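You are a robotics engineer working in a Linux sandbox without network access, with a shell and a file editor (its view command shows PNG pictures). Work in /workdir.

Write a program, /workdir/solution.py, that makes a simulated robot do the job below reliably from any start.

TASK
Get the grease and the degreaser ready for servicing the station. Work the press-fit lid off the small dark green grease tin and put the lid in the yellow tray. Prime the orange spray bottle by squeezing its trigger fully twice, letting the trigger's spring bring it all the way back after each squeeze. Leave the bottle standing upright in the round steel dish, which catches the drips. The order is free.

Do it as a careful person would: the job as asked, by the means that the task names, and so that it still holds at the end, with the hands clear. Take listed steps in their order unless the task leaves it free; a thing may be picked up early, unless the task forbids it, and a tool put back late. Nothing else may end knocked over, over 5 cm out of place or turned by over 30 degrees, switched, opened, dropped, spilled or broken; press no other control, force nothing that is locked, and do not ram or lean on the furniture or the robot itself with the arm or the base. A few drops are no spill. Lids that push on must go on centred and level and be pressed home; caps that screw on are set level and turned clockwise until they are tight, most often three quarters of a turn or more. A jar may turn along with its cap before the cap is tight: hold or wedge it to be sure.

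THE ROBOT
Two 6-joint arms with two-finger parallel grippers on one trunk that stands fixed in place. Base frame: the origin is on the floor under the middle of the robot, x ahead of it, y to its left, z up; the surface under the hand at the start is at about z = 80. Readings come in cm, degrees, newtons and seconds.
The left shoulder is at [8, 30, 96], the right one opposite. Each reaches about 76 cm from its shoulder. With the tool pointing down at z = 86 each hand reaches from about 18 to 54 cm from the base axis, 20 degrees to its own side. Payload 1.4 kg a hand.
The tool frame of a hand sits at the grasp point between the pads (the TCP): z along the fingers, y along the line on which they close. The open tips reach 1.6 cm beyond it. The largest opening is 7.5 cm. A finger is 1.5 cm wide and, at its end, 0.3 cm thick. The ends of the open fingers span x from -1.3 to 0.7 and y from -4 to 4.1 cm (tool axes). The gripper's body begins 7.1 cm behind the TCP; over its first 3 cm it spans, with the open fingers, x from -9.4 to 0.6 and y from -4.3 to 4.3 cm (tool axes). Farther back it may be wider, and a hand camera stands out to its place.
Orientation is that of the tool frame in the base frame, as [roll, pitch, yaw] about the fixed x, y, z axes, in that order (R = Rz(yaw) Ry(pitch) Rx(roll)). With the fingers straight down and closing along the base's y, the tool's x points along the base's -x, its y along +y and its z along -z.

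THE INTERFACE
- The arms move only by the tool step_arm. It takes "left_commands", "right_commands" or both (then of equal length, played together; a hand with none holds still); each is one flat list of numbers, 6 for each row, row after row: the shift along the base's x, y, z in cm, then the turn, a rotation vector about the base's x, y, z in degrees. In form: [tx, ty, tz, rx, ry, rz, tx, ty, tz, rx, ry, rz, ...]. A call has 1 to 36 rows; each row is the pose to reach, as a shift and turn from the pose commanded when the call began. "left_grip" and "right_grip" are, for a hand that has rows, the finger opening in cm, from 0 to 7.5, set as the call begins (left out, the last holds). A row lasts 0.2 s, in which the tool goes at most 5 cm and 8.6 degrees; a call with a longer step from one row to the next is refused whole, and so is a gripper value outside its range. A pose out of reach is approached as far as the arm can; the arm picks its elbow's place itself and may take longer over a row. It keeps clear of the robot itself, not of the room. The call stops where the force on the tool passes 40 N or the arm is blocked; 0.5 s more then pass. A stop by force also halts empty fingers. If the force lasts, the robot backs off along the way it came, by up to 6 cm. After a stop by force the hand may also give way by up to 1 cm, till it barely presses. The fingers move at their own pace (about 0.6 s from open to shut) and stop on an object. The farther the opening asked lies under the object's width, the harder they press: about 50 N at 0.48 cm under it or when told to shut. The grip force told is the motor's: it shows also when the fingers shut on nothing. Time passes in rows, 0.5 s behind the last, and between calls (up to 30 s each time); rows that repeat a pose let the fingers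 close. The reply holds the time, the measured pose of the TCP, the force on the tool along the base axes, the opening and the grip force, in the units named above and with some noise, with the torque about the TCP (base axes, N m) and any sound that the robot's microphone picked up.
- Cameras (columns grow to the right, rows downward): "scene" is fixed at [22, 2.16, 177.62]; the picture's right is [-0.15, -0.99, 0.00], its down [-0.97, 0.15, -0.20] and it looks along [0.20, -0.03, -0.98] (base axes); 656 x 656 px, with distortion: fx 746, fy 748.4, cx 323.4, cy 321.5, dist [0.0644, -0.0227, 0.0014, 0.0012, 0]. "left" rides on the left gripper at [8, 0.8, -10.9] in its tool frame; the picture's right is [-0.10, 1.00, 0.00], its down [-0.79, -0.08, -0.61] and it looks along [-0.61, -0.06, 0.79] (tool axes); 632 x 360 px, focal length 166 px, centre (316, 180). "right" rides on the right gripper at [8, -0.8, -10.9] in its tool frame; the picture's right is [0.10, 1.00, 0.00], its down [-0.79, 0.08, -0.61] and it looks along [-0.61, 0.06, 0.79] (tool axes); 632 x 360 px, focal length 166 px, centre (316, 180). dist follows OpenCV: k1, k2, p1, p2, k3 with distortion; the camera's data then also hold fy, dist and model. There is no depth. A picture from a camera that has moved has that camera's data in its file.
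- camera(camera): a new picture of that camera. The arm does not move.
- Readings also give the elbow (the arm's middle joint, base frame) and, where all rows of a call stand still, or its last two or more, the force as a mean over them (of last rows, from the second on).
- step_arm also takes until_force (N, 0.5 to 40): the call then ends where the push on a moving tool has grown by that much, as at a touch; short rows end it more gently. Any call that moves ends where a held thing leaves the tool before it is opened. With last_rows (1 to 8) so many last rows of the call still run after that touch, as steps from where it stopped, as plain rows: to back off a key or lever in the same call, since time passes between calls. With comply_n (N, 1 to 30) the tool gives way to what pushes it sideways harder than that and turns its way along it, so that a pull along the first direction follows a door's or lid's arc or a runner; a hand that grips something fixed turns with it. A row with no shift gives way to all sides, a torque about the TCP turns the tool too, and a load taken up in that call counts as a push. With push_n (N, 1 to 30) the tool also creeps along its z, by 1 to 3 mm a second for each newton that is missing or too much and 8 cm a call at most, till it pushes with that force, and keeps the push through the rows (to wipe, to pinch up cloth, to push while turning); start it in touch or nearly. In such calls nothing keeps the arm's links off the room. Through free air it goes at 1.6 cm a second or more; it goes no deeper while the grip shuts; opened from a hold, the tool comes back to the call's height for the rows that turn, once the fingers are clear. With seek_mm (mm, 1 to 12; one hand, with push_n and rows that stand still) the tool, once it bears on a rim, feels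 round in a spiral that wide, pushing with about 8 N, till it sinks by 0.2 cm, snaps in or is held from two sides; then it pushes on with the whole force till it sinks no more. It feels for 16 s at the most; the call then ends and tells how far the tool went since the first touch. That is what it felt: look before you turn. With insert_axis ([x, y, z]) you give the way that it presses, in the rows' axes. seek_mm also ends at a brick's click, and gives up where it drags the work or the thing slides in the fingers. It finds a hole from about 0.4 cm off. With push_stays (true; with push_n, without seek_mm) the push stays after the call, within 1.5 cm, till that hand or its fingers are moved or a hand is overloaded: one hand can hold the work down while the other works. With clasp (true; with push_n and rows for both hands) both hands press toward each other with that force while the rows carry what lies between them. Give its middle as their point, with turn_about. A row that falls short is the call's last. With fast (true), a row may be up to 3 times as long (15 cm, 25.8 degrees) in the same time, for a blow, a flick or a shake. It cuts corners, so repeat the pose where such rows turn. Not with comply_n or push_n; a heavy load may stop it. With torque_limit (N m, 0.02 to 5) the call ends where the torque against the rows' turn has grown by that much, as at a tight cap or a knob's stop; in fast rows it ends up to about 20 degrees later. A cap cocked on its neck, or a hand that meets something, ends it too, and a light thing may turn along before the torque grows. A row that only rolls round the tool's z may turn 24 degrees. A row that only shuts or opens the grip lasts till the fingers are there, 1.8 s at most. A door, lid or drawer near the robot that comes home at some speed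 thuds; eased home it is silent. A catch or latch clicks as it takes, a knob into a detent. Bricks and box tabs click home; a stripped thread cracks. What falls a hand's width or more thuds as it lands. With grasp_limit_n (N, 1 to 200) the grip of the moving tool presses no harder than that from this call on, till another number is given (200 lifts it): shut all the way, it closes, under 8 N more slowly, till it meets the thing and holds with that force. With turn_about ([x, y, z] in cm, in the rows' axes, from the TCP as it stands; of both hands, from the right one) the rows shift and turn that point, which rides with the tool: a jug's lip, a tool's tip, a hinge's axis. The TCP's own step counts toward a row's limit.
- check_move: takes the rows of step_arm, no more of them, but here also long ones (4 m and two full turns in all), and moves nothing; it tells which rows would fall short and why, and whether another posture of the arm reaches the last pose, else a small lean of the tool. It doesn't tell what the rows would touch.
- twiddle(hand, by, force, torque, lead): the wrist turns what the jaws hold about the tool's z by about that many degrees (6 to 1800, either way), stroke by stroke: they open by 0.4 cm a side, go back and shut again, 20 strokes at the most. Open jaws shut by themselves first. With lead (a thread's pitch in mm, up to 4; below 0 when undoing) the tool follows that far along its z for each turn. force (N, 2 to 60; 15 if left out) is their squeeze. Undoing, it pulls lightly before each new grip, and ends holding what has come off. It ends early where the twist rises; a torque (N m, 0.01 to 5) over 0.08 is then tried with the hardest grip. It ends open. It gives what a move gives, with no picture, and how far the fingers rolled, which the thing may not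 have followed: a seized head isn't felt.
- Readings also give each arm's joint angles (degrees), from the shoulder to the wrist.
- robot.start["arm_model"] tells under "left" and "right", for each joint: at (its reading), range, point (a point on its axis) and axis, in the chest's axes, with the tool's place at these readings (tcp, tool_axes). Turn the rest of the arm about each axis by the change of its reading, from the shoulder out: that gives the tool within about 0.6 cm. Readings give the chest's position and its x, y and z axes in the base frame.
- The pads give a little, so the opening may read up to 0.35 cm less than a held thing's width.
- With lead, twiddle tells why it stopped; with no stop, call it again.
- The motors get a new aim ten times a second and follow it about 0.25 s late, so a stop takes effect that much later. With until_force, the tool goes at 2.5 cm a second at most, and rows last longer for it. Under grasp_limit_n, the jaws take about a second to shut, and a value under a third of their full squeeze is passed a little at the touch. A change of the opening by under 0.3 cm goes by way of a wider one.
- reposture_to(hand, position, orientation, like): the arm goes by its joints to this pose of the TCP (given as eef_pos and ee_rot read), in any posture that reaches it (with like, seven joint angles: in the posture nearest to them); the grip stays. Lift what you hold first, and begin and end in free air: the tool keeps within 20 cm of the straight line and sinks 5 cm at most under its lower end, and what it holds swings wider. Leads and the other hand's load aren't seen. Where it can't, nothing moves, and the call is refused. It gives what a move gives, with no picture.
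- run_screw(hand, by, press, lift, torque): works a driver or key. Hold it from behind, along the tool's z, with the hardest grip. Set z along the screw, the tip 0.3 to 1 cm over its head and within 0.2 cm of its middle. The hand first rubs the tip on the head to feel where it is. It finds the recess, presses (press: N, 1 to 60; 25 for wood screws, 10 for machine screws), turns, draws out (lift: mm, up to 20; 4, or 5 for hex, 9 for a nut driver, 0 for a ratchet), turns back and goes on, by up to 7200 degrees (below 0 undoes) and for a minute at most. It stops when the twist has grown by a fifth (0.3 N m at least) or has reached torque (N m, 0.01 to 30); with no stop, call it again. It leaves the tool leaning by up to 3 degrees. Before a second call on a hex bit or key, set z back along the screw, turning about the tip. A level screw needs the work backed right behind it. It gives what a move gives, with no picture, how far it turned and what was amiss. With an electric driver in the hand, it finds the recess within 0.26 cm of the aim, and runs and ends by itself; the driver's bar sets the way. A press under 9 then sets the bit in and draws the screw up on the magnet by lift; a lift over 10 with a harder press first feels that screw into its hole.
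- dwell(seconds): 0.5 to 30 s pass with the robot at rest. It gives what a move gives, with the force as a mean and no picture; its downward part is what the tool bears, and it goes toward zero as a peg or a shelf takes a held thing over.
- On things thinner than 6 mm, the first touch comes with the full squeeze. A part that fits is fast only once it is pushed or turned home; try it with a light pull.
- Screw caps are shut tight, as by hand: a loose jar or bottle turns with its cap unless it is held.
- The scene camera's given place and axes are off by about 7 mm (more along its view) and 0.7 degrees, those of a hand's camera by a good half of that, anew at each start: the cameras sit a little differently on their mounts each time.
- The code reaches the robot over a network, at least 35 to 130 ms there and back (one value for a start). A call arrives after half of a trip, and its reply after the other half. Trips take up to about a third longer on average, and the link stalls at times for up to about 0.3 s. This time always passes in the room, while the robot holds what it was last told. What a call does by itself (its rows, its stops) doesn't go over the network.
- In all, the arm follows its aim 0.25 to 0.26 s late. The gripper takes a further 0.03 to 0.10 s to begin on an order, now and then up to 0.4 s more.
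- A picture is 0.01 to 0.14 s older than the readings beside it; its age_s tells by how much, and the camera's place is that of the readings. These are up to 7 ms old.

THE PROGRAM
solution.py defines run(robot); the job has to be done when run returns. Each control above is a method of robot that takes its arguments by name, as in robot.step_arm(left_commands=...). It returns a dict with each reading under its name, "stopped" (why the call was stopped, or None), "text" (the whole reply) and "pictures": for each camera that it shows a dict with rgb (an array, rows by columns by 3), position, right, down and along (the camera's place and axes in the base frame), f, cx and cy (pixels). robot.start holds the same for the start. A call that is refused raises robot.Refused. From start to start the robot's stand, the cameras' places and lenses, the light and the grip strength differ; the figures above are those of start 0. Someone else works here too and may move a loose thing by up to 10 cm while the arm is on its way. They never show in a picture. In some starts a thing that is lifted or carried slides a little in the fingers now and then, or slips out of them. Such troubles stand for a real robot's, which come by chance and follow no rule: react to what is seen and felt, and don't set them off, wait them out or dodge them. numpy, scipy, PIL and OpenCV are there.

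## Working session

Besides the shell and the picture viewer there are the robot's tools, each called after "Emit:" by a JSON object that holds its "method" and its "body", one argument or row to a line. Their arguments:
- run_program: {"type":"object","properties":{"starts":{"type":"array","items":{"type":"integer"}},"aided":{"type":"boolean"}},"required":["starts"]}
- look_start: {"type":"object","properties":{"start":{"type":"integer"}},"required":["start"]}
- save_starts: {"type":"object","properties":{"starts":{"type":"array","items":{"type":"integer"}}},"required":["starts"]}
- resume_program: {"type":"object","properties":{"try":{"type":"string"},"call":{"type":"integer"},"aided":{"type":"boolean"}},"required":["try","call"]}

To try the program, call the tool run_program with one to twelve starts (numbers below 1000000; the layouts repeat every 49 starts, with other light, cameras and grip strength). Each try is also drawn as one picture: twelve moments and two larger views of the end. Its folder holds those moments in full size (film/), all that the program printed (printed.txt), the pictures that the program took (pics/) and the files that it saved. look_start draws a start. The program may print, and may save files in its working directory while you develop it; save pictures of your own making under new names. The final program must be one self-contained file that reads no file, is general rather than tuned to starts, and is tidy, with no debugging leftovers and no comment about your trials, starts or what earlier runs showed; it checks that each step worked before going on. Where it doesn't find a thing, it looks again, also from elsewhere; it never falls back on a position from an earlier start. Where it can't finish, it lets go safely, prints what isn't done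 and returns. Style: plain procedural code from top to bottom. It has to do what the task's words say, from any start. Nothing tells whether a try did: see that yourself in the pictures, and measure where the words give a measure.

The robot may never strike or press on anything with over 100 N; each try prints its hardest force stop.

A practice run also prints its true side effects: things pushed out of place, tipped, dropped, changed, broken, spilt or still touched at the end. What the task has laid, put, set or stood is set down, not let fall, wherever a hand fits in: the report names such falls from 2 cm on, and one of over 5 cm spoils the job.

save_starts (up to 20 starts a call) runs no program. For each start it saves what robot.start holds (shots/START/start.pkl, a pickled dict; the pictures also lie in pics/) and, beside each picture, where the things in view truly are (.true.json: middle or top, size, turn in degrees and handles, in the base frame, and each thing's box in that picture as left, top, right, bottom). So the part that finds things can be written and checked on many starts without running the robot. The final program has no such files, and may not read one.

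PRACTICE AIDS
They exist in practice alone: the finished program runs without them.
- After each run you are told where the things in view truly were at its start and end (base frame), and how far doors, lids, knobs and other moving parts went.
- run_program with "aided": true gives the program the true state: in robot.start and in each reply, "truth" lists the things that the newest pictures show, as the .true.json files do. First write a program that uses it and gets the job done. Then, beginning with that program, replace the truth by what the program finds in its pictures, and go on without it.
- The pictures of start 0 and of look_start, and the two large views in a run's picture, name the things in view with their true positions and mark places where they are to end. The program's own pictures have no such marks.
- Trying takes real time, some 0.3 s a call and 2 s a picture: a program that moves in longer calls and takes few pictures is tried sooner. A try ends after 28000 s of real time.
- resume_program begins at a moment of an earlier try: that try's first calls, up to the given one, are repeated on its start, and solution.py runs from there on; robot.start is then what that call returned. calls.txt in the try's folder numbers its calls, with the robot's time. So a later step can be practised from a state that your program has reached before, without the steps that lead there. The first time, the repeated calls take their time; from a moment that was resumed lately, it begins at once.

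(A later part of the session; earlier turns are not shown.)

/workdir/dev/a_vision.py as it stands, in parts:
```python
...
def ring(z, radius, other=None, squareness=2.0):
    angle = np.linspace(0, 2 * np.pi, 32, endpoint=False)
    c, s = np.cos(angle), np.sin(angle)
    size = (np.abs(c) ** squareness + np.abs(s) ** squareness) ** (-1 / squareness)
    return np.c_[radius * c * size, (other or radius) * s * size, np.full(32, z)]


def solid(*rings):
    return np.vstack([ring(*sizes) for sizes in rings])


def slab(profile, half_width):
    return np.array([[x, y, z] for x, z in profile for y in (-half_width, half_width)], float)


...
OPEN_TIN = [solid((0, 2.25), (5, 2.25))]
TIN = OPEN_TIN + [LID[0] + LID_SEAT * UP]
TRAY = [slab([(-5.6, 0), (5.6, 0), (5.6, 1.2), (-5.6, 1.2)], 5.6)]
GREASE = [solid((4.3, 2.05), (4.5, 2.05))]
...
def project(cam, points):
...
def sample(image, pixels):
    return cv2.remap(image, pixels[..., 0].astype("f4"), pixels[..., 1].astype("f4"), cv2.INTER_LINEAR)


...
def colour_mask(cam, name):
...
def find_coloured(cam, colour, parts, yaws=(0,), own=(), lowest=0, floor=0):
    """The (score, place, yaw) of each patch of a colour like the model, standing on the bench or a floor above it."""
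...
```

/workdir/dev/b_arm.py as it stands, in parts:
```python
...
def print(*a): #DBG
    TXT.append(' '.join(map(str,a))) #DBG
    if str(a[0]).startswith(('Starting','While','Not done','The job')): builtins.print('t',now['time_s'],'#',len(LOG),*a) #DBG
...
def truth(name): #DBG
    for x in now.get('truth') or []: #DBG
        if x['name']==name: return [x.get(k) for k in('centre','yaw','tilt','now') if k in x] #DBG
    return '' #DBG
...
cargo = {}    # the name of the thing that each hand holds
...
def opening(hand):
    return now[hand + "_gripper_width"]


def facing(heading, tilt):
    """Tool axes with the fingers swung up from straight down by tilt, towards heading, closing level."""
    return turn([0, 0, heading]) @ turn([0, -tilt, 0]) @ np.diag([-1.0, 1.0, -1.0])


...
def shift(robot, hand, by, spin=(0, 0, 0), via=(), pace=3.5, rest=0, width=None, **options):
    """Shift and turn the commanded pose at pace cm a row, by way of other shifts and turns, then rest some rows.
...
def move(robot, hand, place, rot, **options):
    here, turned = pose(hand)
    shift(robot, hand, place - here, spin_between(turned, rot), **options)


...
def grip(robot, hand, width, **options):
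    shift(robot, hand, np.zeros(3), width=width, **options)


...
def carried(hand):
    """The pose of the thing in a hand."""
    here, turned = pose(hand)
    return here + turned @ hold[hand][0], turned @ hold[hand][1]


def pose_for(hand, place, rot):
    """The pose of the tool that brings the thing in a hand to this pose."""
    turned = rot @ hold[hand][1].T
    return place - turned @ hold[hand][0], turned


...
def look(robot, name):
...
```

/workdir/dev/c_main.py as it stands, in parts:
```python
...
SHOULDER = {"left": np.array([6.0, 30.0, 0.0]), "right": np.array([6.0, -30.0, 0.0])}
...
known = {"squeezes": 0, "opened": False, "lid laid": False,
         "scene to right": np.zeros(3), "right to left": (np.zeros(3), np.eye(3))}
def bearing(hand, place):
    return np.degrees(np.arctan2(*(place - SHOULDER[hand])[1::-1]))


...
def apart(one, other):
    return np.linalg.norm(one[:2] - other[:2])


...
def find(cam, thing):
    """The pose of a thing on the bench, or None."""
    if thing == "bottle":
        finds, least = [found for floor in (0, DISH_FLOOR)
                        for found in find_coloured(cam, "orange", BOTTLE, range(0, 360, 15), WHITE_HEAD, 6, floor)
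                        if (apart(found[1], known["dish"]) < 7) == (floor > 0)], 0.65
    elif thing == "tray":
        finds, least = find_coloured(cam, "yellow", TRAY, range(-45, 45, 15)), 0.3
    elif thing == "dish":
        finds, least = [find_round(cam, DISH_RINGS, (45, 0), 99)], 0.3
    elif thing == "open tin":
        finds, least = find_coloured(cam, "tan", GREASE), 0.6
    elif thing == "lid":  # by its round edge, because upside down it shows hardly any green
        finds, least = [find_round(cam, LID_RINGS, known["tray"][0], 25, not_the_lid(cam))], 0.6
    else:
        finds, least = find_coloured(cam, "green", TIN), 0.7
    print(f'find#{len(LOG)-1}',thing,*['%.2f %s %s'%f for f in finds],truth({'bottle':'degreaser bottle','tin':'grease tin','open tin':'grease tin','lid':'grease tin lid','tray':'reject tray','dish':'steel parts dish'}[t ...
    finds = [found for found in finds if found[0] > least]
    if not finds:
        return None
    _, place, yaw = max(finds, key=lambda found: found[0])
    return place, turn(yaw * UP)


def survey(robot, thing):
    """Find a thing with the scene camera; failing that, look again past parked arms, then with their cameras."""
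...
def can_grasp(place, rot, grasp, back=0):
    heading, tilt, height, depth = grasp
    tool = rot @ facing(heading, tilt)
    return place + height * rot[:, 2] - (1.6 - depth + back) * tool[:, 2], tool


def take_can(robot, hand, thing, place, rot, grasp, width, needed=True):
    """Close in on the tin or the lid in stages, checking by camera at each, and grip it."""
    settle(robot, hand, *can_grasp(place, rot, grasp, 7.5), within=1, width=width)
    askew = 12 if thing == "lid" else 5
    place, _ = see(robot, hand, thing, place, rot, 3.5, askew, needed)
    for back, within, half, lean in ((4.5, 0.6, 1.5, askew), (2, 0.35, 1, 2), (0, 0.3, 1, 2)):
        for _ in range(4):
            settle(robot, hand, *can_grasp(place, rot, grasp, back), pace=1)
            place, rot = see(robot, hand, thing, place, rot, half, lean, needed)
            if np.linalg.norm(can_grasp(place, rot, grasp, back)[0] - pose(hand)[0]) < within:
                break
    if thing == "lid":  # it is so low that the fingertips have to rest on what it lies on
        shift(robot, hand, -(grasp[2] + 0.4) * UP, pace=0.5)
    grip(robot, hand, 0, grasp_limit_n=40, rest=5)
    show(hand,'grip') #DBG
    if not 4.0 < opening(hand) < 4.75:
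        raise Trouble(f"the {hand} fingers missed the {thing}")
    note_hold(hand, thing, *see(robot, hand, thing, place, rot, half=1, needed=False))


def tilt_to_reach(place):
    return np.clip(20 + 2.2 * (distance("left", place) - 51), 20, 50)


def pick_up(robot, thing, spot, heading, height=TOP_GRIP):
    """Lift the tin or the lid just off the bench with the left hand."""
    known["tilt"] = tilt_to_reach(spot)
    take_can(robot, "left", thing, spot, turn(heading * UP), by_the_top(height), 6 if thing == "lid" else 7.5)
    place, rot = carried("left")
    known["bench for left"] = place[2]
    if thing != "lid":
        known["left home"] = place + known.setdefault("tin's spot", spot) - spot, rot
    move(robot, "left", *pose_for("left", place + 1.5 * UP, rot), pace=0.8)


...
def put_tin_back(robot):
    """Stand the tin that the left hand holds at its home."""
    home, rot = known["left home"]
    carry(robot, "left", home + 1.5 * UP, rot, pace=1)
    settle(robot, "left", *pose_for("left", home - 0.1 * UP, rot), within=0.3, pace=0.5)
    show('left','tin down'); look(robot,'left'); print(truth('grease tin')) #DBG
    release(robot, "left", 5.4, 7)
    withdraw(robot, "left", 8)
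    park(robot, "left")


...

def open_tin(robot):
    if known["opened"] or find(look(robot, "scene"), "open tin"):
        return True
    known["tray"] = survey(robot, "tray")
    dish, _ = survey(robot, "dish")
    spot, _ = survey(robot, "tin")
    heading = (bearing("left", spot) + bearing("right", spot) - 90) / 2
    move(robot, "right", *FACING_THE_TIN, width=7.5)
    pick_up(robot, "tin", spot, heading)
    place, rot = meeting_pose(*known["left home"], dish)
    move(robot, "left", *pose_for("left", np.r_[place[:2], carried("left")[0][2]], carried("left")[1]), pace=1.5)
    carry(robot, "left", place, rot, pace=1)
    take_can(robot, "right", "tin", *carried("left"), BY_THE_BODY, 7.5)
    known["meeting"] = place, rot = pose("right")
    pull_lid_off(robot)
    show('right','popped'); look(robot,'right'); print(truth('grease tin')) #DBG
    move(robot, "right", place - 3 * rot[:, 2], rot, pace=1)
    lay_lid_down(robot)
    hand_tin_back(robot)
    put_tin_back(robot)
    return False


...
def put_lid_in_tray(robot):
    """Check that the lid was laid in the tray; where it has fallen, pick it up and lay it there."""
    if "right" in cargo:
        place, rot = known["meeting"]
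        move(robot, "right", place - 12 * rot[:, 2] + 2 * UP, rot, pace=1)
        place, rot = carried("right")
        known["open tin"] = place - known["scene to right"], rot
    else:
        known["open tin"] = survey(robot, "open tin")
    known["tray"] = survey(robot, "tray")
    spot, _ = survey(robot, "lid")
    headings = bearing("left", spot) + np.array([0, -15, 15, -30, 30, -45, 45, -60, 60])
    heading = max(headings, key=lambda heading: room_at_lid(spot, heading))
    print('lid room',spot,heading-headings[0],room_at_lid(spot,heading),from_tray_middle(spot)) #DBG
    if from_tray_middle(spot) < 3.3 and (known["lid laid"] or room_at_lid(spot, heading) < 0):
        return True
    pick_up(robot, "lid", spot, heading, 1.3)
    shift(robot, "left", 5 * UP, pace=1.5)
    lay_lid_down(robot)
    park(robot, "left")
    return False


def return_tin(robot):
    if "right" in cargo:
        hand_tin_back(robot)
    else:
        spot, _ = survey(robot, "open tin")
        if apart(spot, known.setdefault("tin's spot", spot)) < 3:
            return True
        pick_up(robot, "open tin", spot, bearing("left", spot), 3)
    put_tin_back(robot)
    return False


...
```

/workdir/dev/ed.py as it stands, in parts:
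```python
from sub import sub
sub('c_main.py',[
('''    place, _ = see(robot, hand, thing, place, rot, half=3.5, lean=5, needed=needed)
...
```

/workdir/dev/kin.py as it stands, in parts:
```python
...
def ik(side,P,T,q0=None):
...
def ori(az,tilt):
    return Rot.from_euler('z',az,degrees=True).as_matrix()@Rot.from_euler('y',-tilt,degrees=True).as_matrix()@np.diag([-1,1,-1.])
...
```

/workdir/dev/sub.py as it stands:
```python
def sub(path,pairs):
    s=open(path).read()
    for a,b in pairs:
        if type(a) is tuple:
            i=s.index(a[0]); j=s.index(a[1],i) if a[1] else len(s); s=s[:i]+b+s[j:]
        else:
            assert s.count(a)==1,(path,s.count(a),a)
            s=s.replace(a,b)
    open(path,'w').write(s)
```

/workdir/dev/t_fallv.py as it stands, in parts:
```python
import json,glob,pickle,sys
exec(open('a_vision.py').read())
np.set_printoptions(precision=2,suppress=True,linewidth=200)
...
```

View /workdir/z.png

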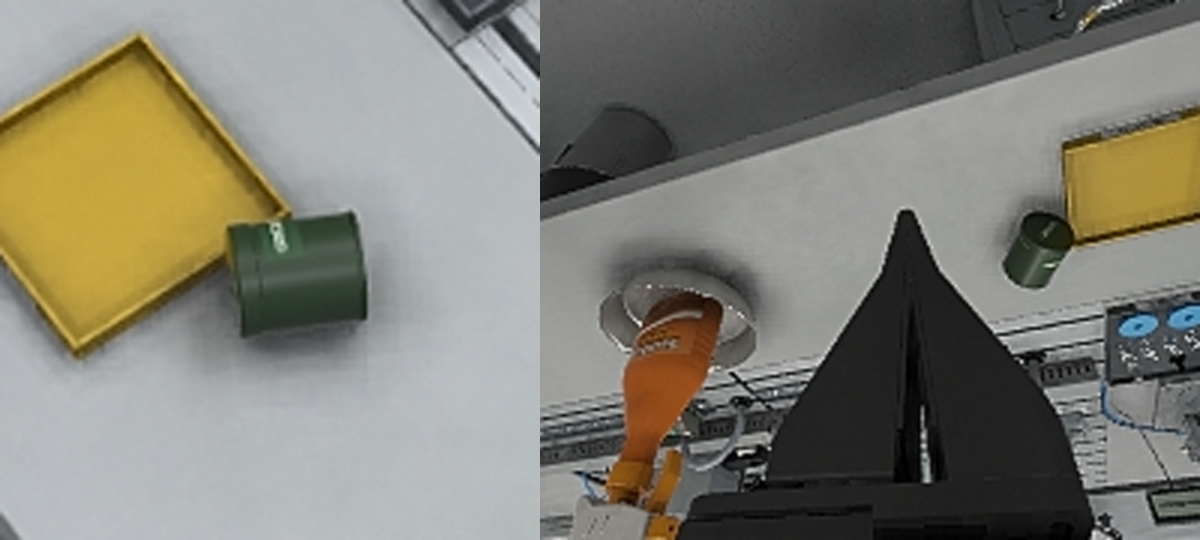

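```bash
cd /workdir/dev; for f in a_vision b_arm c_main; do cp $f.py ${f}_049.py; done; python - <<'E'
from sub import sub
sub('a_vision.py',[
('''TRAY = [slab(''','''FALLEN_TIN = [solid((-2.6, 2.3), (2.6, 2.3)) @ turn([0, 90, 0]).T + 2.3 * UP]
TRAY = [slab('''),
])
sub('c_main.py',[
('''    elif thing == "lid":  # by its''','''    elif thing == "fallen tin":  # only near its place, because the station has green parts of that size
        finds = [found for found in find_coloured(cam, "green", FALLEN_TIN, range(0, 180, 15))
                 if apart(found[1], known["tin's spot"]) < 16]
        least = max([0.75] + [found[0] for found in find_coloured(cam, "green", TIN)])
    elif thing == "lid":  # by its'''),
("""truth({'bottle':'degreaser bottle','tin':'grease tin',""","""truth({'bottle':'degreaser bottle','fallen tin':'grease tin','tin':'grease tin',"""),
('''    askew = 12 if thing == "lid" else 5
''','''    askew = 12 if thing == "lid" or rot[2, 2] < 0.5 else 5
'''),
('''        known["left home"] = place + known.setdefault("tin's spot", spot) - spot, rot
''','''        known["left home"] = place + known["tin's spot"] - spot, rot
'''),
('''    """Stand the tin that the left hand holds at its home."""''','''    """Set the tin that the left hand holds down at its home."""'''),
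('''def open_tin(robot):
''','''def take_lying_tin(robot, thing, middle, axis, camera_side):
    """Grip a lying tin at the end that its axis points to, with the camera beyond that end (1) or the other (-1)."""
    _, aside, fingers = facing(bearing("left", middle), tilt_to_reach(middle)).T
    fingers = fingers - 0.35 * (axis @ aside) * aside
    across = np.cross(axis, fingers) / np.linalg.norm(np.cross(axis, fingers))
    rot = np.c_[np.cross(across, axis), across, axis]
    tilt = np.degrees(np.arctan2(fingers @ rot[:, 0], -fingers @ axis))
    grasp = (180, -tilt, 4.4, 0.3) if camera_side > 0 else (0, tilt, 4.4, 0.3)
    move(robot, "left", *can_grasp(middle - 2.6 * axis + 5 * UP, rot, grasp, 7.5), width=6.2)
    take_can(robot, "left", thing, middle - 2.6 * axis, rot, grasp, 6.2)


def turn_tin_to(robot, spot, rot):
    """Lift the tin in the left hand, turn it, and set it down with its middle over a spot on the bench."""
    known["left home"] = spot - 2.6 * rot[:, 2] * [1, 1, 0] - (OPEN_TIN[0] @ rot[2]).min() * UP, rot
    shift(robot, "left", 3.5 * UP, pace=1)
    put_tin_back(robot)


def stand_tin_up(robot, thing, spot, rot):
    """Lay a fallen tin crosswise to the arm, because only so can the wrist then turn it upright."""
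    near_end = -rot[:, 0] * np.sign(rot[:, 0] @ (spot - SHOULDER["left"]))
    take_lying_tin(robot, thing, spot + 2.3 * UP, near_end, 1)
    place, rot = carried("left")
    if thing == "tin":  # the lid is wider than the body
        by_its_top = opening("left") > 4.47
    else:
        cam = look(robot, "left")
        grease = project(cam, ring(4.5, 0.8) @ rot.T + place)[None]
        by_its_top = sample(colour_mask(cam, "tan").astype("f4"), grease).mean() > 0.4
        print('tan',sample(colour_mask(cam, "tan").astype("f4"), grease).mean(),sample(cam["rgb"].astype("f4"), grease).mean(1)) #DBG
    print('top?',by_its_top,opening('left'),truth('grease tin'),truth('grease tin lid'),rot[:,2]) #DBG
    home = place + 2.6 * rot[:, 2] - 2.3 * UP + known["tin's spot"] - spot
    ahead = turn(bearing("left", home) * UP)
    crosswise = max([ahead @ turn([0, -tilt_to_reach(home), 0]) @ turn(side * UP) @ turn([0, 90, 0])
                     for side in (-90, 90)], key=lambda turned: turned[:, 2] @ near_end)
    turn_tin_to(robot, home, crosswise)
    take_lying_tin(robot, thing, home + 2.3 * UP, crosswise[:, 2] * (1 if by_its_top else -1), -1)
    turn_tin_to(robot, home, ahead @ turn([0, 12, 0]))  # more upright, the camera would meet the bench


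def locate_tin(robot, thing):
    """Find the tin standing, after standing it up if it has fallen over."""
    if "tin's spot" in known:
        cam = look(robot, "scene")
        fallen = not find(cam, "open tin") and find(cam, "fallen tin")
        if fallen:
            stand_tin_up(robot, thing, *fallen)
    spot, rot = survey(robot, thing)
    if "left home" not in known:
        known["tin's spot"] = spot
    return spot, rot


def open_tin(robot):
'''),
('''    spot, _ = survey(robot, "tin")
''','''    spot, _ = locate_tin(robot, "tin")
'''),
('''        known["open tin"] = survey(robot, "open tin")
''','''        known["open tin"] = locate_tin(robot, "open tin")
'''),
('''        spot, _ = survey(robot, "open tin")
        if apart(spot, known.setdefault("tin's spot", spot)) < 3:''','''        spot, _ = locate_tin(robot, "open tin")
        if apart(spot, known["tin's spot"]) < 3:'''),
])
E
cat > fall_test.sh <<'E'
# fall_test.sh tin|"open tin" : practice build that skips the trigger and lets the tin go at a slant, to test standing it up
cat a_vision.py b_arm.py c_main.py > ../solution.py
cat >> ../solution.py <<F
STEPS=STEPS[:1]+STEPS[2:]
_carry=carry
def carry(robot, hand, place, rot, **k):
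    if 'dropped' not in known and cargo[hand]=="$1":
        known['dropped']=1
        g=np.random.default_rng(int(robot.start['left_eef_pos'][0]*1000)+${2:-0})
        home,r0=known['left home']; a=g.uniform(-180,180)
        way=turn(a*UP)[:,0]
        if way@turn(bearing('left',home)*UP)[:,0]<-0.3: lean=-1
        print('drop towards',a)
        move(robot,'left',*pose_for('left',home+[g.uniform(-3,1),g.uniform(-2,3),5.5],turn(48*np.cross(UP,way))@r0),pace=1.5)
        grip(robot,'left',6.5); grip(robot,'left',0,rest=4)
    _carry(robot,hand,place,rot,**k)
F
E
python - <<'E'
# which slants can the hand make?
import sys; sys.path.insert(0,'/workdir/dev')
from kin import *
def turn(v): return Rot.from_rotvec(np.asarray(v,float),degrees=True).as_matrix()
UP=np.array([0,0,1.])
for a in range(-180,180,30):
    way=turn(a*UP)[:,0]; r=turn(48*np.cross(UP,way))@turn(-32*UP); tool=r@ori(0,20)
    P=np.array([52,12,85.5])+3.95*r[:,2]-1.6*tool[:,2]; q,e=ik('left',P,tool)
    print(a,round(e,1),(np.array([[8,.8,-10.9],[-9.4,4.3,-7.1],[-9.4,-4.3,-7.1]])@tool.T+P)[:,2].round()-80)
E
```

```text
-180 0.0 [ 7. 21. 18.]
-150 0.0 [11. 21. 15.]
-120 0.0 [15. 19. 12.]
-90 3.1 [19. 16. 11.]
-60 8.8 [22. 13. 10.]
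-30 11.8 [23. 11. 12.]
0 10.9 [21. 10. 14.]
30 6.7 [18. 11. 17.]
60 0.4 [13. 13. 19.]
90 0.0 [ 9. 15. 21.]
120 0.0 [ 6. 18. 21.]
150 0.0 [ 5. 20. 20.]
```

```bash
cd /workdir/dev; ls; cat fall_test.sh; wc -l a_vision.py b_arm.py c_main.py; cat c_main.py
```

```text
a_vision.py
a_vision_018.py
a_vision_037.py
a_vision_040.py
a_vision_044.py
a_vision_047.py
a_vision_049.py
a_vision_v1.py
b_arm.py
b_arm_024.py
b_arm_040.py
b_arm_043.py
b_arm_044.py
b_arm_047.py
b_arm_049.py
b_arm_v1.py
bottle_only.sh
c_main.py
c_main_018.py
c_main_020.py
c_main_024.py
c_main_037.py
c_main_040.py
c_main_043.py
c_main_044.py
c_main_047.py
c_main_049.py
c_main_v1.py
crop.py
drop_test.sh
ds.txt
e1.py
e2.py
e3.py
e38.py
e39.py
e4.py
e40.py
e5.py
e6.py
e7.py
e8.py
e9.py
ed.py
fall_test.sh
final.py
final_049.py
fing.py
fits.py
full.py
kin.py
lib0.py
mk.py
models.py
ref.pkl
ref_new.pkl
sc.py
scene.py
short.sh
sol_043.py
sol_044.py
sol_047.py
sub.py
t_bot.py
t_clear.py
t_dish.py
t_drift.py
t_fall.py
t_fallv.py
t_first.py
t_fit.py
t_fit2.py
t_fp.py
t_grip.py
t_h.py
t_lid.py
t_lid2.py
t_lock.py
t_m.py
t_off.py
t_r2.py
t_reach.py
t_rel.py
t_sc.py
t_shots.py
t_sq.py
t_sum.py
t_tin.py
t_tin2.py
t_tr.py
t_up.py
t_v.py
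t_w2.py
t_watch.py
ut.py
v1.py
vis.py
x_drop.py
x_lift.py
x_low.py
x_tin.py
x_touch.py
zoom.py
# fall_test.sh tin|"open tin" : practice build that skips the trigger and lets the tin go at a slant, to test standing it up
cat a_vision.py b_arm.py c_main.py > ../solution.py
cat >> ../solution.py <<F
STEPS=STEPS[:1]+STEPS[2:]
_carry=carry
def carry(robot, hand, place, rot, **k):
    if 'dropped' not in known and cargo[hand]=="$1":
        known['dropped']=1
        g=np.random.default_rng(int(robot.start['left_eef_pos'][0]*1000)+${2:-0})
        home,r0=known['left home']; a=g.uniform(-180,180)
        way=turn(a*UP)[:,0]
        if way@turn(bearing('left',home)*UP)[:,0]<-0.3: lean=-1
        print('drop towards',a)
        move(robot,'left',*pose_for('left',home+[g.uniform(-3,1),g.uniform(-2,3),5.5],turn(48*np.cross(UP,way))@r0),pace=1.5)
        grip(robot,'left',6.5); grip(robot,'left',0,rest=4)
    _carry(robot,hand,place,rot,**k)
F
  364 a_vision.py
  195 b_arm.py
  636 c_main.py
 1195 total


# Finding things

SHOULDER = {"left": np.array([6.0, 30.0, 0.0]), "right": np.array([6.0, -30.0, 0.0])}
PARK = {"left": ([31, 34, 99], facing(0, 25)), "right": ([33, -34, 100], facing(0, 80))}
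LOOKOUT = {"left": ([30, 14, 104], facing(-15, 10)), "right": ([27, -18, 106], facing(10, 10))}
FACING_THE_TIN = [30, -14, 98], facing(45, 70)
CANS = {"tin": TIN, "open tin": OPEN_TIN, "lid": LID}

# What has been done, where the things in the hands are to be put down, and how the cameras' and arms' places differ.
known = {"squeezes": 0, "opened": False, "lid laid": False,
         "scene to right": np.zeros(3), "right to left": (np.zeros(3), np.eye(3))}


def bearing(hand, place):
    return np.degrees(np.arctan2(*(place - SHOULDER[hand])[1::-1]))


def distance(hand, place):
    return np.linalg.norm((place - SHOULDER[hand])[:2])


def apart(one, other):
    return np.linalg.norm(one[:2] - other[:2])


def park(robot, hand):
    place, rot = pose(hand)
    if np.linalg.norm(place - PARK[hand][0]) > 4:
        if hand == "right" and place[1] > -28:
            move(robot, hand, [min(place[0], 33), place[1] - 3, max(place[2], 99)], rot)
        move(robot, hand, *PARK[hand])


def not_the_lid(cam):
    """A mask of the other round things of the lid's size: the blue end caps and the open tin."""
    place, rot = known["open tin"]
    mask = colour_mask(cam, "blue").astype("u1")
    return cv2.fillConvexPoly(mask, hull_of(cam, 1.15 * OPEN_TIN[0] @ rot.T + place).astype("i4"), 1) > 0


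def find(cam, thing):
    """The pose of a thing on the bench, or None."""
    if thing == "bottle":
        finds, least = [found for floor in (0, DISH_FLOOR)
                        for found in find_coloured(cam, "orange", BOTTLE, range(0, 360, 15), WHITE_HEAD, 6, floor)
                        if (apart(found[1], known["dish"]) < 7) == (floor > 0)], 0.65
    elif thing == "tray":
        finds, least = find_coloured(cam, "yellow", TRAY, range(-45, 45, 15)), 0.3
    elif thing == "dish":
        finds, least = [find_round(cam, DISH_RINGS, (45, 0), 99)], 0.3
    elif thing == "open tin":
        finds, least = find_coloured(cam, "tan", GREASE), 0.6
    elif thing == "fallen tin":  # only near its place, because the station has green parts of that size
        finds = [found for found in find_coloured(cam, "green", FALLEN_TIN, range(0, 180, 15))
                 if apart(found[1], known["tin's spot"]) < 16]
        least = max([0.75] + [found[0] for found in find_coloured(cam, "green", TIN)])
    elif thing == "lid":  # by its round edge, because upside down it shows hardly any green
        finds, least = [find_round(cam, LID_RINGS, known["tray"][0], 25, not_the_lid(cam))], 0.6
    else:
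        finds, least = find_coloured(cam, "green", TIN), 0.7
    print(f'find#{len(LOG)-1}',thing,*['%.2f %s %s'%f for f in finds],truth({'bottle':'degreaser bottle','fallen tin':'grease tin','tin':'grease tin','open tin':'grease tin','lid':'grease tin lid','tray':'reject tray','dish':'steel parts dish'}[thing])) #DBG
    finds = [found for found in finds if found[0] > least]
    if not finds:
        return None
    _, place, yaw = max(finds, key=lambda found: found[0])
    return place, turn(yaw * UP)


def survey(robot, thing):
    """Find a thing with the scene camera; failing that, look again past parked arms, then with their cameras."""
    found = find(look(robot, "scene"), thing)
    if found is None:
        for hand in PARK:
            if hand not in cargo:
                park(robot, hand)
        found = find(look(robot, "scene"), thing)
    for hand in LOOKOUT:
        if found is None and hand not in cargo:
            settle(robot, hand, *LOOKOUT[hand], within=1)
            found = find(look(robot, hand), thing)
            park(robot, hand)
    if found is None:
        raise Trouble(f"the {thing} was not found")
    return found


def see(robot, hand, thing, place, rot, half=1.5, lean=2, needed=True):
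    """A thing's pose by a hand's camera, within half of the expected one, which stands if none is needed."""
    cam, least = look(robot, hand), 0.45
    if thing == "bottle":
        fit = fit_coloured(cam, "orange", BOTTLE, place, rot, [half] * 3, blades(hand), WHITE_HEAD)
    elif thing == "tray":
        fit = fit_coloured(cam, "yellow", TRAY, place, rot, (half, half, 2), blades(hand), (), (0, -25, 25))
    else:
        other = [(blade - carried(name)[0]) @ carried(name)[1]
                 for name in cargo if name != hand and cargo[name] == thing for blade in blades(name)]
        fit = fit_can(cam, CANS[thing], place, rot, half, lean, blades(hand), other)
        least = 0.45 if np.linalg.norm(fit[1] - place) < 1 else 0.6
    p,r=pose(hand); s_,p_,r_=fit; LOG[-1][1]['fit']=({'bottle':BOTTLE,'tray':TRAY,**CANS}[thing],p_,r_) #DBG
    print(f'see#{len(LOG)-1} t',now['time_s'],hand[0],thing,p_,r_[:2,2]*57,'%.0f'%np.degrees(np.arctan2(r_[1,0],r_[0,0])),'| %.2f'%s_,'d %.1f'%np.linalg.norm(p_-place),'tip',r_.T@(p+1.6*r[:,2]-p_),'w',opening(hand),*[truth(n) for n in {'bottle':['degreaser bottle','degreaser bottle trigger'],'tin':['grease tin'],'open tin':['grease tin'],'lid':['grease tin lid'],'tray':['reject tray']}[thing]]) #DBG
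    if fit[0] >= least:
        return fit[1:]
    if needed:
        raise Trouble(f"the {hand} camera did not find the {thing} where it was expected")
    return place, rot


def check_hold(robot, hand):
    """Look at the thing in a hand and note its hold anew, but for a twist, which hardly shows; gives its slide."""
    expected = carried(hand)
    place, rot = see(robot, hand, cargo[hand], *expected, half=2, lean=4, needed=False)
    note_hold(hand, cargo[hand], place, rot @ turn(spin_between(rot, expected[1]) @ rot[:, 2] * UP))
    return np.linalg.norm(place - expected[0])


def carry(robot, hand, place, rot, within=0.4, pace=1.5):
    """Bring the thing in a hand to a pose, making up for slides."""
    for _ in range(3):
        settle(robot, hand, *pose_for(hand, place, rot), within=within, pace=pace)
        if check_hold(robot, hand) < 0.6:
            break


# The bottle

# A grasp on the bottle: the tips how far to the nozzle's side, how high and how far past its middle, and how far
# the fingers point down. Pointing down keeps the loaded wrist off its stop, but brings the blades near the head.
COLLAR = 0.1, 14.65, 0.95, 6
TRIGGER = 1.65, 15.1, 0.85, 0
CARRY_HEIGHT = 7


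def bottle_grasp(place, rot, grasp, back):
    along, height, depth, dip = grasp
    way = rot[:, 1] * np.sign(rot[:, 1] @ (place - SHOULDER["right"]))
    tool = np.c_[-rot[:, 2], np.cross(rot[:, 2], way), way] @ turn([0, dip, 0])
    return place + along * rot[:, 0] + height * rot[:, 2] + depth * way - (1.6 + back) * tool[:, 2], tool


def reach_bottle(robot, spot, rot, grasp, width):
    """Bring the open fingers round the bottle's neck in stages, checking by camera at each.

    Gives the bottle's pose as the right hand saw it untouched.
    """
    for _ in range(3):
        move(robot, "right", *bottle_grasp(spot + known["scene to right"], rot, grasp, 11), width=width)
        before, (spot, rot) = spot, survey(robot, "bottle")
        if np.linalg.norm(spot - before) < 1:
            break
    place, rot = see(robot, "right", "bottle", spot + known["scene to right"], rot, half=4.5)
    for back, within in ((4, 0.8), (2.4, 0.3), (1.1, 0.3), (0, 0.3)):
        if back > 2:
            tool = bottle_grasp(place, rot, grasp, back)[1]
        for _ in range(4):
            settle(robot, "right", bottle_grasp(place, rot, grasp, back)[0], tool, pace=0.6 + back / 2)
            place, rot = see(robot, "right", "bottle", place, rot)
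            miss = (bottle_grasp(place, rot, grasp, back)[0] - pose("right")[0]) @ tool
            if np.linalg.norm(miss * [0.8, 1, 0.5]) < within:
                break
        if back > 2:
            standing, known["scene to right"] = (place, rot), place - spot
    return standing


def centre_on_bottle(robot, place, rot, grasp):
    """Shift the open fingers till they touch neither the bottle's neck nor its head, dipping them as they go down."""
    for _ in range(5):
        place, rot = see(robot, "right", "bottle", place, rot, needed=False)
        here, tool = pose("right")
        down, aside, _ = (bottle_grasp(place, rot, grasp, 0)[0] - here) @ tool
        if abs(down) < 0.35 and abs(aside) < 0.25 or now["right_grip_force"] > 5:
            break
        shift(robot, "right", tool @ [down, aside, 0], 4 * max(down - 0.4, 0) * tool[:, 1], pace=0.4)
    return place, rot


def heave_bottle(robot, place, rot):
    """Carry the bottle in few brisk moves: the arm trails so far under it that a slow finish counts as blocked."""
    for _ in range(4):
        here, _ = carried("right")
        if apart(here, place) > 2.5 or here[2] < place[2] - 1.2:
            move(robot, "right", *pose_for("right", place + UP, rot), pace=1.5)
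            check_hold(robot, "right")


def set_bottle_down(robot):
    """Lower the bottle, hand its weight over before the fingers open, and draw back."""
    goal, rot = known["bottle"]
    heave_bottle(robot, np.r_[goal[:2], carried("right")[0][2]], rot)
    for lean in (0, 3, 6, 9, 12):  # where the wrist meets its stop, the bottle has to come down leaning away
        here, turned = pose("right")
        place, tool = pose_for("right", goal, turn(lean * turned[:, 1]) @ rot)
        lowered = np.r_[place - here, spin_between(turned, tool)]
        relieved = lowered + known["empty lag"] - lag("right")
        if shift(robot, "right", relieved[:3], relieved[3:], via=[lowered - [0, 0, 0.5, 0, 0, 0]], pace=0.6):
            break
    borne = lag("right") - known["empty lag"]
    if borne[2] > 1.2:
        shift(robot, "right", -borne[:3], -borne[3:], pace=0.4)
    check_hold(robot, "right")
    place, rot = carried("right")
    for width in (opening("right") + 0.35, 4.2):
        release(robot, "right", width)
        place, rot = centre_on_bottle(robot, place, rot, COLLAR)
    withdraw(robot, "right", 10)


def dish_has_moved(robot):
    """Look for the dish, which the arm may partly hide, and follow it if it clearly shows at another place."""
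    cam = look(robot, "scene")
    value = blur(cam["rgb"], 0.7).max(2)
    hand_or_bottle = (value < 0.5 * np.percentile(value, 75)) | colour_mask(cam, "orange")
    stays = find_round(cam, DISH_RINGS, known["dish"], 1)
    moved = find_round(cam, DISH_RINGS, known["dish"], 13, hand_or_bottle)
    print('watch %.2f %.2f'%(stays[0],moved[0]),moved[1],truth('steel parts dish')) #DBG
    if moved[0] < max(0.28, stays[0] + 0.06):
        return False
    known["dish"] = moved[1]
    return True


def hover_over_dish(robot, rot):
    """Carry the bottle over the dish, checking that the dish stays put; gives the place on its floor to stand it."""
    lead = -0.8 * rot[:, 0] * [1, 1, 0]  # squeezing draws the bottle back by this
    for _ in range(3):
        goal = known["dish"] + known["scene to right"] + lead
        heave_bottle(robot, goal + CARRY_HEIGHT * UP, rot)
        if not dish_has_moved(robot):
            break
    return goal + DISH_FLOOR * UP


def stand_bottle_in_dish(robot):
    known["dish"], _ = survey(robot, "dish")
    spot, rot = survey(robot, "bottle")
    if apart(spot, known["dish"]) < 3.5:
        return True
    place, rot = reach_bottle(robot, spot, rot, COLLAR, 4.2)
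    grip(robot, "right", 0, grasp_limit_n=40, rest=5)
    show('right','grip') #DBG
    if not 2.3 < opening("right") < 3.7:
        raise Trouble("the fingers missed the bottle's collar")
    known["bottle"], known["empty lag"] = (place, rot), lag("right")
    note_hold("right", "bottle", place, rot)
    check_hold(robot, "right")
    for height in (1.5, 3):
        move(robot, "right", *pose_for("right", place + height * UP, rot), pace=1)
    heave_bottle(robot, place + CARRY_HEIGHT * UP, rot)
    dish_has_moved(robot)
    known["bottle"] = hover_over_dish(robot, rot), rot
    set_bottle_down(robot)
    park(robot, "right")
    return False


def prime_bottle(robot):
    if known["squeezes"] >= 2:
        return True
    known["dish"], _ = survey(robot, "dish")
    place, rot = reach_bottle(robot, *survey(robot, "bottle"), TRIGGER, 7.5)
    while known["squeezes"] < 2:
        grip(robot, "right", 6.7)
        try:
            shift(robot, "right", -0.5 * rot[:, 0], pace=0.1, rest=3, width=0, grasp_limit_n=30)
        finally:  # a full stroke counts even if the finger then slides off the trigger
            full = "click" in now["text"] or 4.1 < opening("right") < 5.1
            known["squeezes"] += full
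        show('right','squeeze') #DBG
        see(robot, "right", "bottle", place, rot, needed=False) #DBG
        for width in (5.7, 6.2, 6.8, 7.5):
            shift(robot, "right", 0.2 * rot[:, 0], width=width)
        place, rot = centre_on_bottle(robot, place, rot, TRIGGER)
        if not full:
            raise Trouble("the trigger did not go all the way in")
    withdraw(robot, "right", 10)
    park(robot, "right")
< truncated lines 404-427 >
..., hand, *can_grasp(place, rot, grasp, 7.5), within=1, width=width)
    askew = 12 if thing == "lid" or rot[2, 2] < 0.5 else 5
    place, _ = see(robot, hand, thing, place, rot, 3.5, askew, needed)
    for back, within, half, lean in ((4.5, 0.6, 1.5, askew), (2, 0.35, 1, 2), (0, 0.3, 1, 2)):
        for _ in range(4):
            settle(robot, hand, *can_grasp(place, rot, grasp, back), pace=1)
            place, rot = see(robot, hand, thing, place, rot, half, lean, needed)
            if np.linalg.norm(can_grasp(place, rot, grasp, back)[0] - pose(hand)[0]) < within:
                break
    if thing == "lid":  # it is so low that the fingertips have to rest on what it lies on
        shift(robot, hand, -(grasp[2] + 0.4) * UP, pace=0.5)
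    grip(robot, hand, 0, grasp_limit_n=40, rest=5)
    show(hand,'grip') #DBG
    if not 4.0 < opening(hand) < 4.75:
        raise Trouble(f"the {hand} fingers missed the {thing}")
    note_hold(hand, thing, *see(robot, hand, thing, place, rot, half=1, needed=False))


def tilt_to_reach(place):
    return np.clip(20 + 2.2 * (distance("left", place) - 51), 20, 50)


def pick_up(robot, thing, spot, heading, height=TOP_GRIP):
    """Lift the tin or the lid just off the bench with the left hand."""
    known["tilt"] = tilt_to_reach(spot)
    take_can(robot, "left", thing, spot, turn(heading * UP), by_the_top(height), 6 if thing == "lid" else 7.5)
    place, rot = carried("left")
    known["bench for left"] = place[2]
    if thing != "lid":
        known["left home"] = place + known["tin's spot"] - spot, rot
    move(robot, "left", *pose_for("left", place + 1.5 * UP, rot), pace=0.8)


def meeting_pose(home, rot, dish):
    """A pose low over the bench that both arms reach, leaning so that the right camera clears the bench."""
    def cost(place):
        excess = [distance("left", place) - 49, distance("right", place) - 64, 27 - (place - dish)[1]]
        return np.linalg.norm(place - home) + 5 * np.maximum(excess, 0).sum()

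    place = min(home + grid((14, 14, 0), 1), key=cost)
    return place + 4.5 * UP, rot @ turn([-30, 0, 0]) @ turn([0, min(known["tilt"] - 32, 0), 0])


def tin_for_left():
    """The pose of the tin in the right hand, as the left arm's readings would have it."""
    place, rot = carried("right")
    return place + known["right to left"][0], known["right to left"][1] @ rot


def pull_lid_off(robot):
    """With the body in the right hand, draw the lid off along the tin's axis with the left."""
    check_hold(robot, "left")
    (place, rot), (there, turned) = carried("left"), carried("right")
    known["right to left"] = place - there, rot @ turned.T
    tips = (pose("left")[0] + 1.6 * pose("left")[1][:, 2] - place) @ rot
    if abs(tips[0]) > 1.4 or tips[2] > 4.7:  # the tin has slid too far for a good hold on its lid
        release(robot, "left", HAND_OVER_WIDTH)
        withdraw(robot, "left", 6)
        take_can(robot, "left", "tin", *tin_for_left(), by_the_top(), HAND_OVER_WIDTH)
    for hand in cargo:
        grip(robot, hand, 0, grasp_limit_n=200)
    commanded, level = dict(aims), {hand: pose(hand)[1] for hand in cargo}
    for pulled in range(18):
        for hand, way in (("left", rot[:, 2]), ("right", np.zeros(3))):
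            shift(robot, hand, way, 0.7 * spin_between(pose(hand)[1], level[hand]), pace=0.5)
        place, turned = carried("left")
        gap = (place - tin_for_left()[0]) @ rot[:, 2]
        print('   gap %.2f'%gap,now['left_force'],opening('left'),opening('right')) #DBG
        if gap > (3.5 if pulled < 12 else 2):
            note_hold("left", "lid", place + LID_SEAT * turned[:, 2], turned)
            cargo["right"], known["opened"] = "open tin", True
            return
    for hand, (place, turned) in commanded.items():
        shift(robot, hand, place - aims[hand][0], spin_between(aims[hand][1], turned), pace=1)
    raise Trouble("the lid did not come off")


def lay_lid_down(robot, needed=True):
    """Lower the lid into the tray till the fingertips are at its floor, and leave it there."""
    tray, rot = known["tray"]
    tool = facing(bearing("left", tray), max(min(known["tilt"], 42), tilt_to_reach(tray)))
    for _ in range(3):
        settle(robot, "left", tray + 10 * UP, tool, within=1.2, pace=2)
        before = tray
        known["tray"] = tray, rot = see(robot, "left", "tray", tray, rot, half=12, needed=needed)
        if apart(tray, before) < 3:
            break
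    for height, within in ((3, 0.6), (TRAY_FLOOR + 0.4, 0.35)):
        tips = np.r_[tray[:2], known["bench for left"] + height]
        settle(robot, "left", tips - 1.6 * tool[:, 2], tool, within=within, pace=1)
    show('left','lid down'); look(robot,'left'); print(truth('grease tin lid')) #DBG
    release(robot, "left", 5.9)
    known["lid laid"] = True
    for rise in (4, 10):
        move(robot, "left", pose("left")[0] + rise * UP, tool, pace=rise / 3)


def put_tin_back(robot):
    """Set the tin that the left hand holds down at its home."""
    home, rot = known["left home"]
    carry(robot, "left", home + 1.5 * UP, rot, pace=1)
    settle(robot, "left", *pose_for("left", home - 0.1 * UP, rot), within=0.3, pace=0.5)
    show('left','tin down'); look(robot,'left'); print(truth('grease tin')) #DBG
    release(robot, "left", 5.4, 7)
    withdraw(robot, "left", 8)
    park(robot, "left")


def hand_tin_back(robot):
    """Pass the tin to the left hand, which can get down to the bench with it held upright."""
    settle(robot, "right", *known["meeting"], within=1, pace=1)
    check_hold(robot, "right")
    take_can(robot, "left", cargo["right"], *tin_for_left(), by_the_top(), HAND_OVER_WIDTH, needed=False)
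    release(robot, "right", 5.2, 7.5)
    withdraw(robot, "right", 9)
    park(robot, "right")


def take_lying_tin(robot, thing, middle, axis, camera_side):
    """Grip a lying tin at the end that its axis points to, with the camera beyond that end (1) or the other (-1)."""
    _, aside, fingers = facing(bearing("left", middle), tilt_to_reach(middle)).T
    fingers = fingers - 0.35 * (axis @ aside) * aside
    across = np.cross(axis, fingers) / np.linalg.norm(np.cross(axis, fingers))
    rot = np.c_[np.cross(across, axis), across, axis]
    tilt = np.degrees(np.arctan2(fingers @ rot[:, 0], -fingers @ axis))
    grasp = (180, -tilt, 4.4, 0.3) if camera_side > 0 else (0, tilt, 4.4, 0.3)
    move(robot, "left", *can_grasp(middle - 2.6 * axis + 5 * UP, rot, grasp, 7.5), width=6.2)
    take_can(robot, "left", thing, middle - 2.6 * axis, rot, grasp, 6.2)


def turn_tin_to(robot, spot, rot):
    """Lift the tin in the left hand, turn it, and set it down with its middle over a spot on the bench."""
    known["left home"] = spot - 2.6 * rot[:, 2] * [1, 1, 0] - (OPEN_TIN[0] @ rot[2]).min() * UP, rot
    shift(robot, "left", 3.5 * UP, pace=1)
    put_tin_back(robot)


def stand_tin_up(robot, thing, spot, rot):
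    """Lay a fallen tin crosswise to the arm, because only so can the wrist then turn it upright."""
    near_end = -rot[:, 0] * np.sign(rot[:, 0] @ (spot - SHOULDER["left"]))
    take_lying_tin(robot, thing, spot + 2.3 * UP, near_end, 1)
    place, rot = carried("left")
    if thing == "tin":  # the lid is wider than the body
        by_its_top = opening("left") > 4.47
    else:
        cam = look(robot, "left")
        grease = project(cam, ring(4.5, 0.8) @ rot.T + place)[None]
        by_its_top = sample(colour_mask(cam, "tan").astype("f4"), grease).mean() > 0.4
        print('tan',sample(colour_mask(cam, "tan").astype("f4"), grease).mean(),sample(cam["rgb"].astype("f4"), grease).mean(1)) #DBG
    print('top?',by_its_top,opening('left'),truth('grease tin'),truth('grease tin lid'),rot[:,2]) #DBG
    home = place + 2.6 * rot[:, 2] - 2.3 * UP + known["tin's spot"] - spot
    ahead = turn(bearing("left", home) * UP)
    crosswise = max([ahead @ turn([0, -tilt_to_reach(home), 0]) @ turn(side * UP) @ turn([0, 90, 0])
                     for side in (-90, 90)], key=lambda turned: turned[:, 2] @ near_end)
    turn_tin_to(robot, home, crosswise)
    take_lying_tin(robot, thing, home + 2.3 * UP, crosswise[:, 2] * (1 if by_its_top else -1), -1)
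    turn_tin_to(robot, home, ahead @ turn([0, 12, 0]))  # more upright, the camera would meet the bench


def locate_tin(robot, thing):
    """Find the tin standing, after standing it up if it has fallen over."""
    if "tin's spot" in known:
        cam = look(robot, "scene")
        fallen = not find(cam, "open tin") and find(cam, "fallen tin")
        if fallen:
            stand_tin_up(robot, thing, *fallen)
    spot, rot = survey(robot, thing)
    if "left home" not in known:
        known["tin's spot"] = spot
    return spot, rot


def open_tin(robot):
    if known["opened"] or find(look(robot, "scene"), "open tin"):
        return True
    known["tray"] = survey(robot, "tray")
    dish, _ = survey(robot, "dish")
    spot, _ = locate_tin(robot, "tin")
    heading = (bearing("left", spot) + bearing("right", spot) - 90) / 2
    move(robot, "right", *FACING_THE_TIN, width=7.5)
    pick_up(robot, "tin", spot, heading)
    place, rot = meeting_pose(*known["left home"], dish)
    move(robot, "left", *pose_for("left", np.r_[place[:2], carried("left")[0][2]], carried("left")[1]), pace=1.5)
    carry(robot, "left", place, rot, pace=1)
    take_can(robot, "right", "tin", *carried("left"), BY_THE_BODY, 7.5)
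    known["meeting"] = place, rot = pose("right")
    pull_lid_off(robot)
    show('right','popped'); look(robot,'right'); print(truth('grease tin')) #DBG
    move(robot, "right", place - 3 * rot[:, 2], rot, pace=1)
    lay_lid_down(robot)
    hand_tin_back(robot)
    put_tin_back(robot)
    return False


def from_tray_middle(place):
    tray, rot = known["tray"]
    return np.abs((place - tray) @ rot)[:2].max()


def room_at_lid(spot, heading):
    """Below zero where the left hand, so headed, would have its camera at the tin or a finger on the tray's wall."""
    ahead, aside, _ = turn(heading * UP).T
    from_tin = [apart(spot - back * ahead, known["open tin"][0]) - 7 for back in (3, 6, 10, 14)]
    from_wall = [abs(from_tray_middle(spot + side * aside) - TRAY_WALL) - 0.7 for side in (-3.3, -2.5, 2.5, 3.3)]
    return min(0, *from_tin, *from_wall)


def put_lid_in_tray(robot):
    """Check that the lid was laid in the tray; where it has fallen, pick it up and lay it there."""
    if "right" in cargo:
        place, rot = known["meeting"]
        move(robot, "right", place - 12 * rot[:, 2] + 2 * UP, rot, pace=1)
        place, rot = carried("right")
        known["open tin"] = place - known["scene to right"], rot
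    else:
        known["open tin"] = locate_tin(robot, "open tin")
    known["tray"] = survey(robot, "tray")
    spot, _ = survey(robot, "lid")
    headings = bearing("left", spot) + np.array([0, -15, 15, -30, 30, -45, 45, -60, 60])
    heading = max(headings, key=lambda heading: room_at_lid(spot, heading))
    print('lid room',spot,heading-headings[0],room_at_lid(spot,heading),from_tray_middle(spot)) #DBG
    if from_tray_middle(spot) < 3.3 and (known["lid laid"] or room_at_lid(spot, heading) < 0):
        return True
    pick_up(robot, "lid", spot, heading, 1.3)
    shift(robot, "left", 5 * UP, pace=1.5)
    lay_lid_down(robot)
    park(robot, "left")
    return False


def return_tin(robot):
    if "right" in cargo:
        hand_tin_back(robot)
    else:
        spot, _ = locate_tin(robot, "open tin")
        if apart(spot, known["tin's spot"]) < 3:
            return True
        pick_up(robot, "open tin", spot, bearing("left", spot), 3)
    put_tin_back(robot)
    return False


# The job

# Each step, with the one that has to be done before it. The bottle goes first: it stands in the right hand's way.
STEPS = [("stand the bottle in the dish", stand_bottle_in_dish, None),
         ("squeeze the trigger twice", prime_bottle, stand_bottle_in_dish),
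         ("take the lid off the tin", open_tin, stand_bottle_in_dish),
         ("put the lid in the tray", put_lid_in_tray, open_tin),
         ("leave the tin standing in its place", return_tin, open_tin)]


def clear_empty_hands(robot):
    for hand in PARK:
        if hand not in cargo and np.linalg.norm(pose(hand)[0] - PARK[hand][0]) > 4:
            if opening(hand) > 1.2:
                release(robot, hand, min(1.3 * opening(hand), 7.5))
            withdraw(robot, hand, 9)
            park(robot, hand)


def put_down_in_place(robot):
    """Put things where they belong. The open tin alone stays in the right hand, out of the way of a dropped lid."""
    if cargo.get("right") == "bottle":
        set_bottle_down(robot)
    if cargo.get("left") == "lid":
        lay_lid_down(robot, needed=False)
    if len(cargo) == 2:
        del cargo["right"]
        clear_empty_hands(robot)
    if cargo.get("right") == "tin":
        hand_tin_back(robot)
    if "left" in cargo:
        put_tin_back(robot)


def put_down_here(robot):
    for hand in list(cargo):
        height = carried(hand)[0][2] - BENCH
        del cargo[hand]
        shift(robot, hand, -max(height - 0.5, 0) * UP, pace=0.5)


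def let_go(robot, ways):
    """Put down what is held in the first of these ways that works, and park the empty hands."""
    for put_down in ways:
        try:
            clear_empty_hands(robot)
            put_down(robot)
            clear_empty_hands(robot)
            return
        except (Trouble, robot.Refused) as why:
            print("While letting go:", why)


def attempt(robot, step):
    """Repeat a step till it finds, on a fresh look, that its work is done."""
    for _ in range(5):
        try:
            if step(robot):
                return True
        except (Trouble, robot.Refused) as why:
            print("Starting a step anew:", why)
            dump(robot) #DBG
            let_go(robot, 3 * [put_down_in_place] + 3 * [put_down_here])
    return False


def get_ready(robot):
    """Calibrate the hands' cameras, against another background if need be, and park the hands."""
    for hand in PARK:
        if not calibrate(hand, robot.camera(camera=hand)["pictures"][hand]):
            settle(robot, hand, *LOOKOUT[hand], within=1, width=7.5)
            calibrate(hand, robot.camera(camera=hand)["pictures"][hand])
    move(robot, "left", *PARK["left"])
    move(robot, "right", PARK["right"][0] - UP, facing(0, 15))
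    move(robot, "right", *PARK["right"])
    return True


def run(robot):
    now.update(robot.start)
    aims.update({hand: pose(hand) for hand in PARK})
    done = set()
    if attempt(robot, get_ready):
        for _ in range(2):  # the second round checks that everything still holds
            done = {None}
            for _, step, earlier in STEPS:
                if earlier in done and attempt(robot, step):
                    done.add(step)
    let_go(robot, 3 * [put_down_here])
    undone = [name for name, step, _ in STEPS if step not in done]
    print("Not done: " + "; ".join(undone) if undone else "The job is done.")
    dump() #DBG
```

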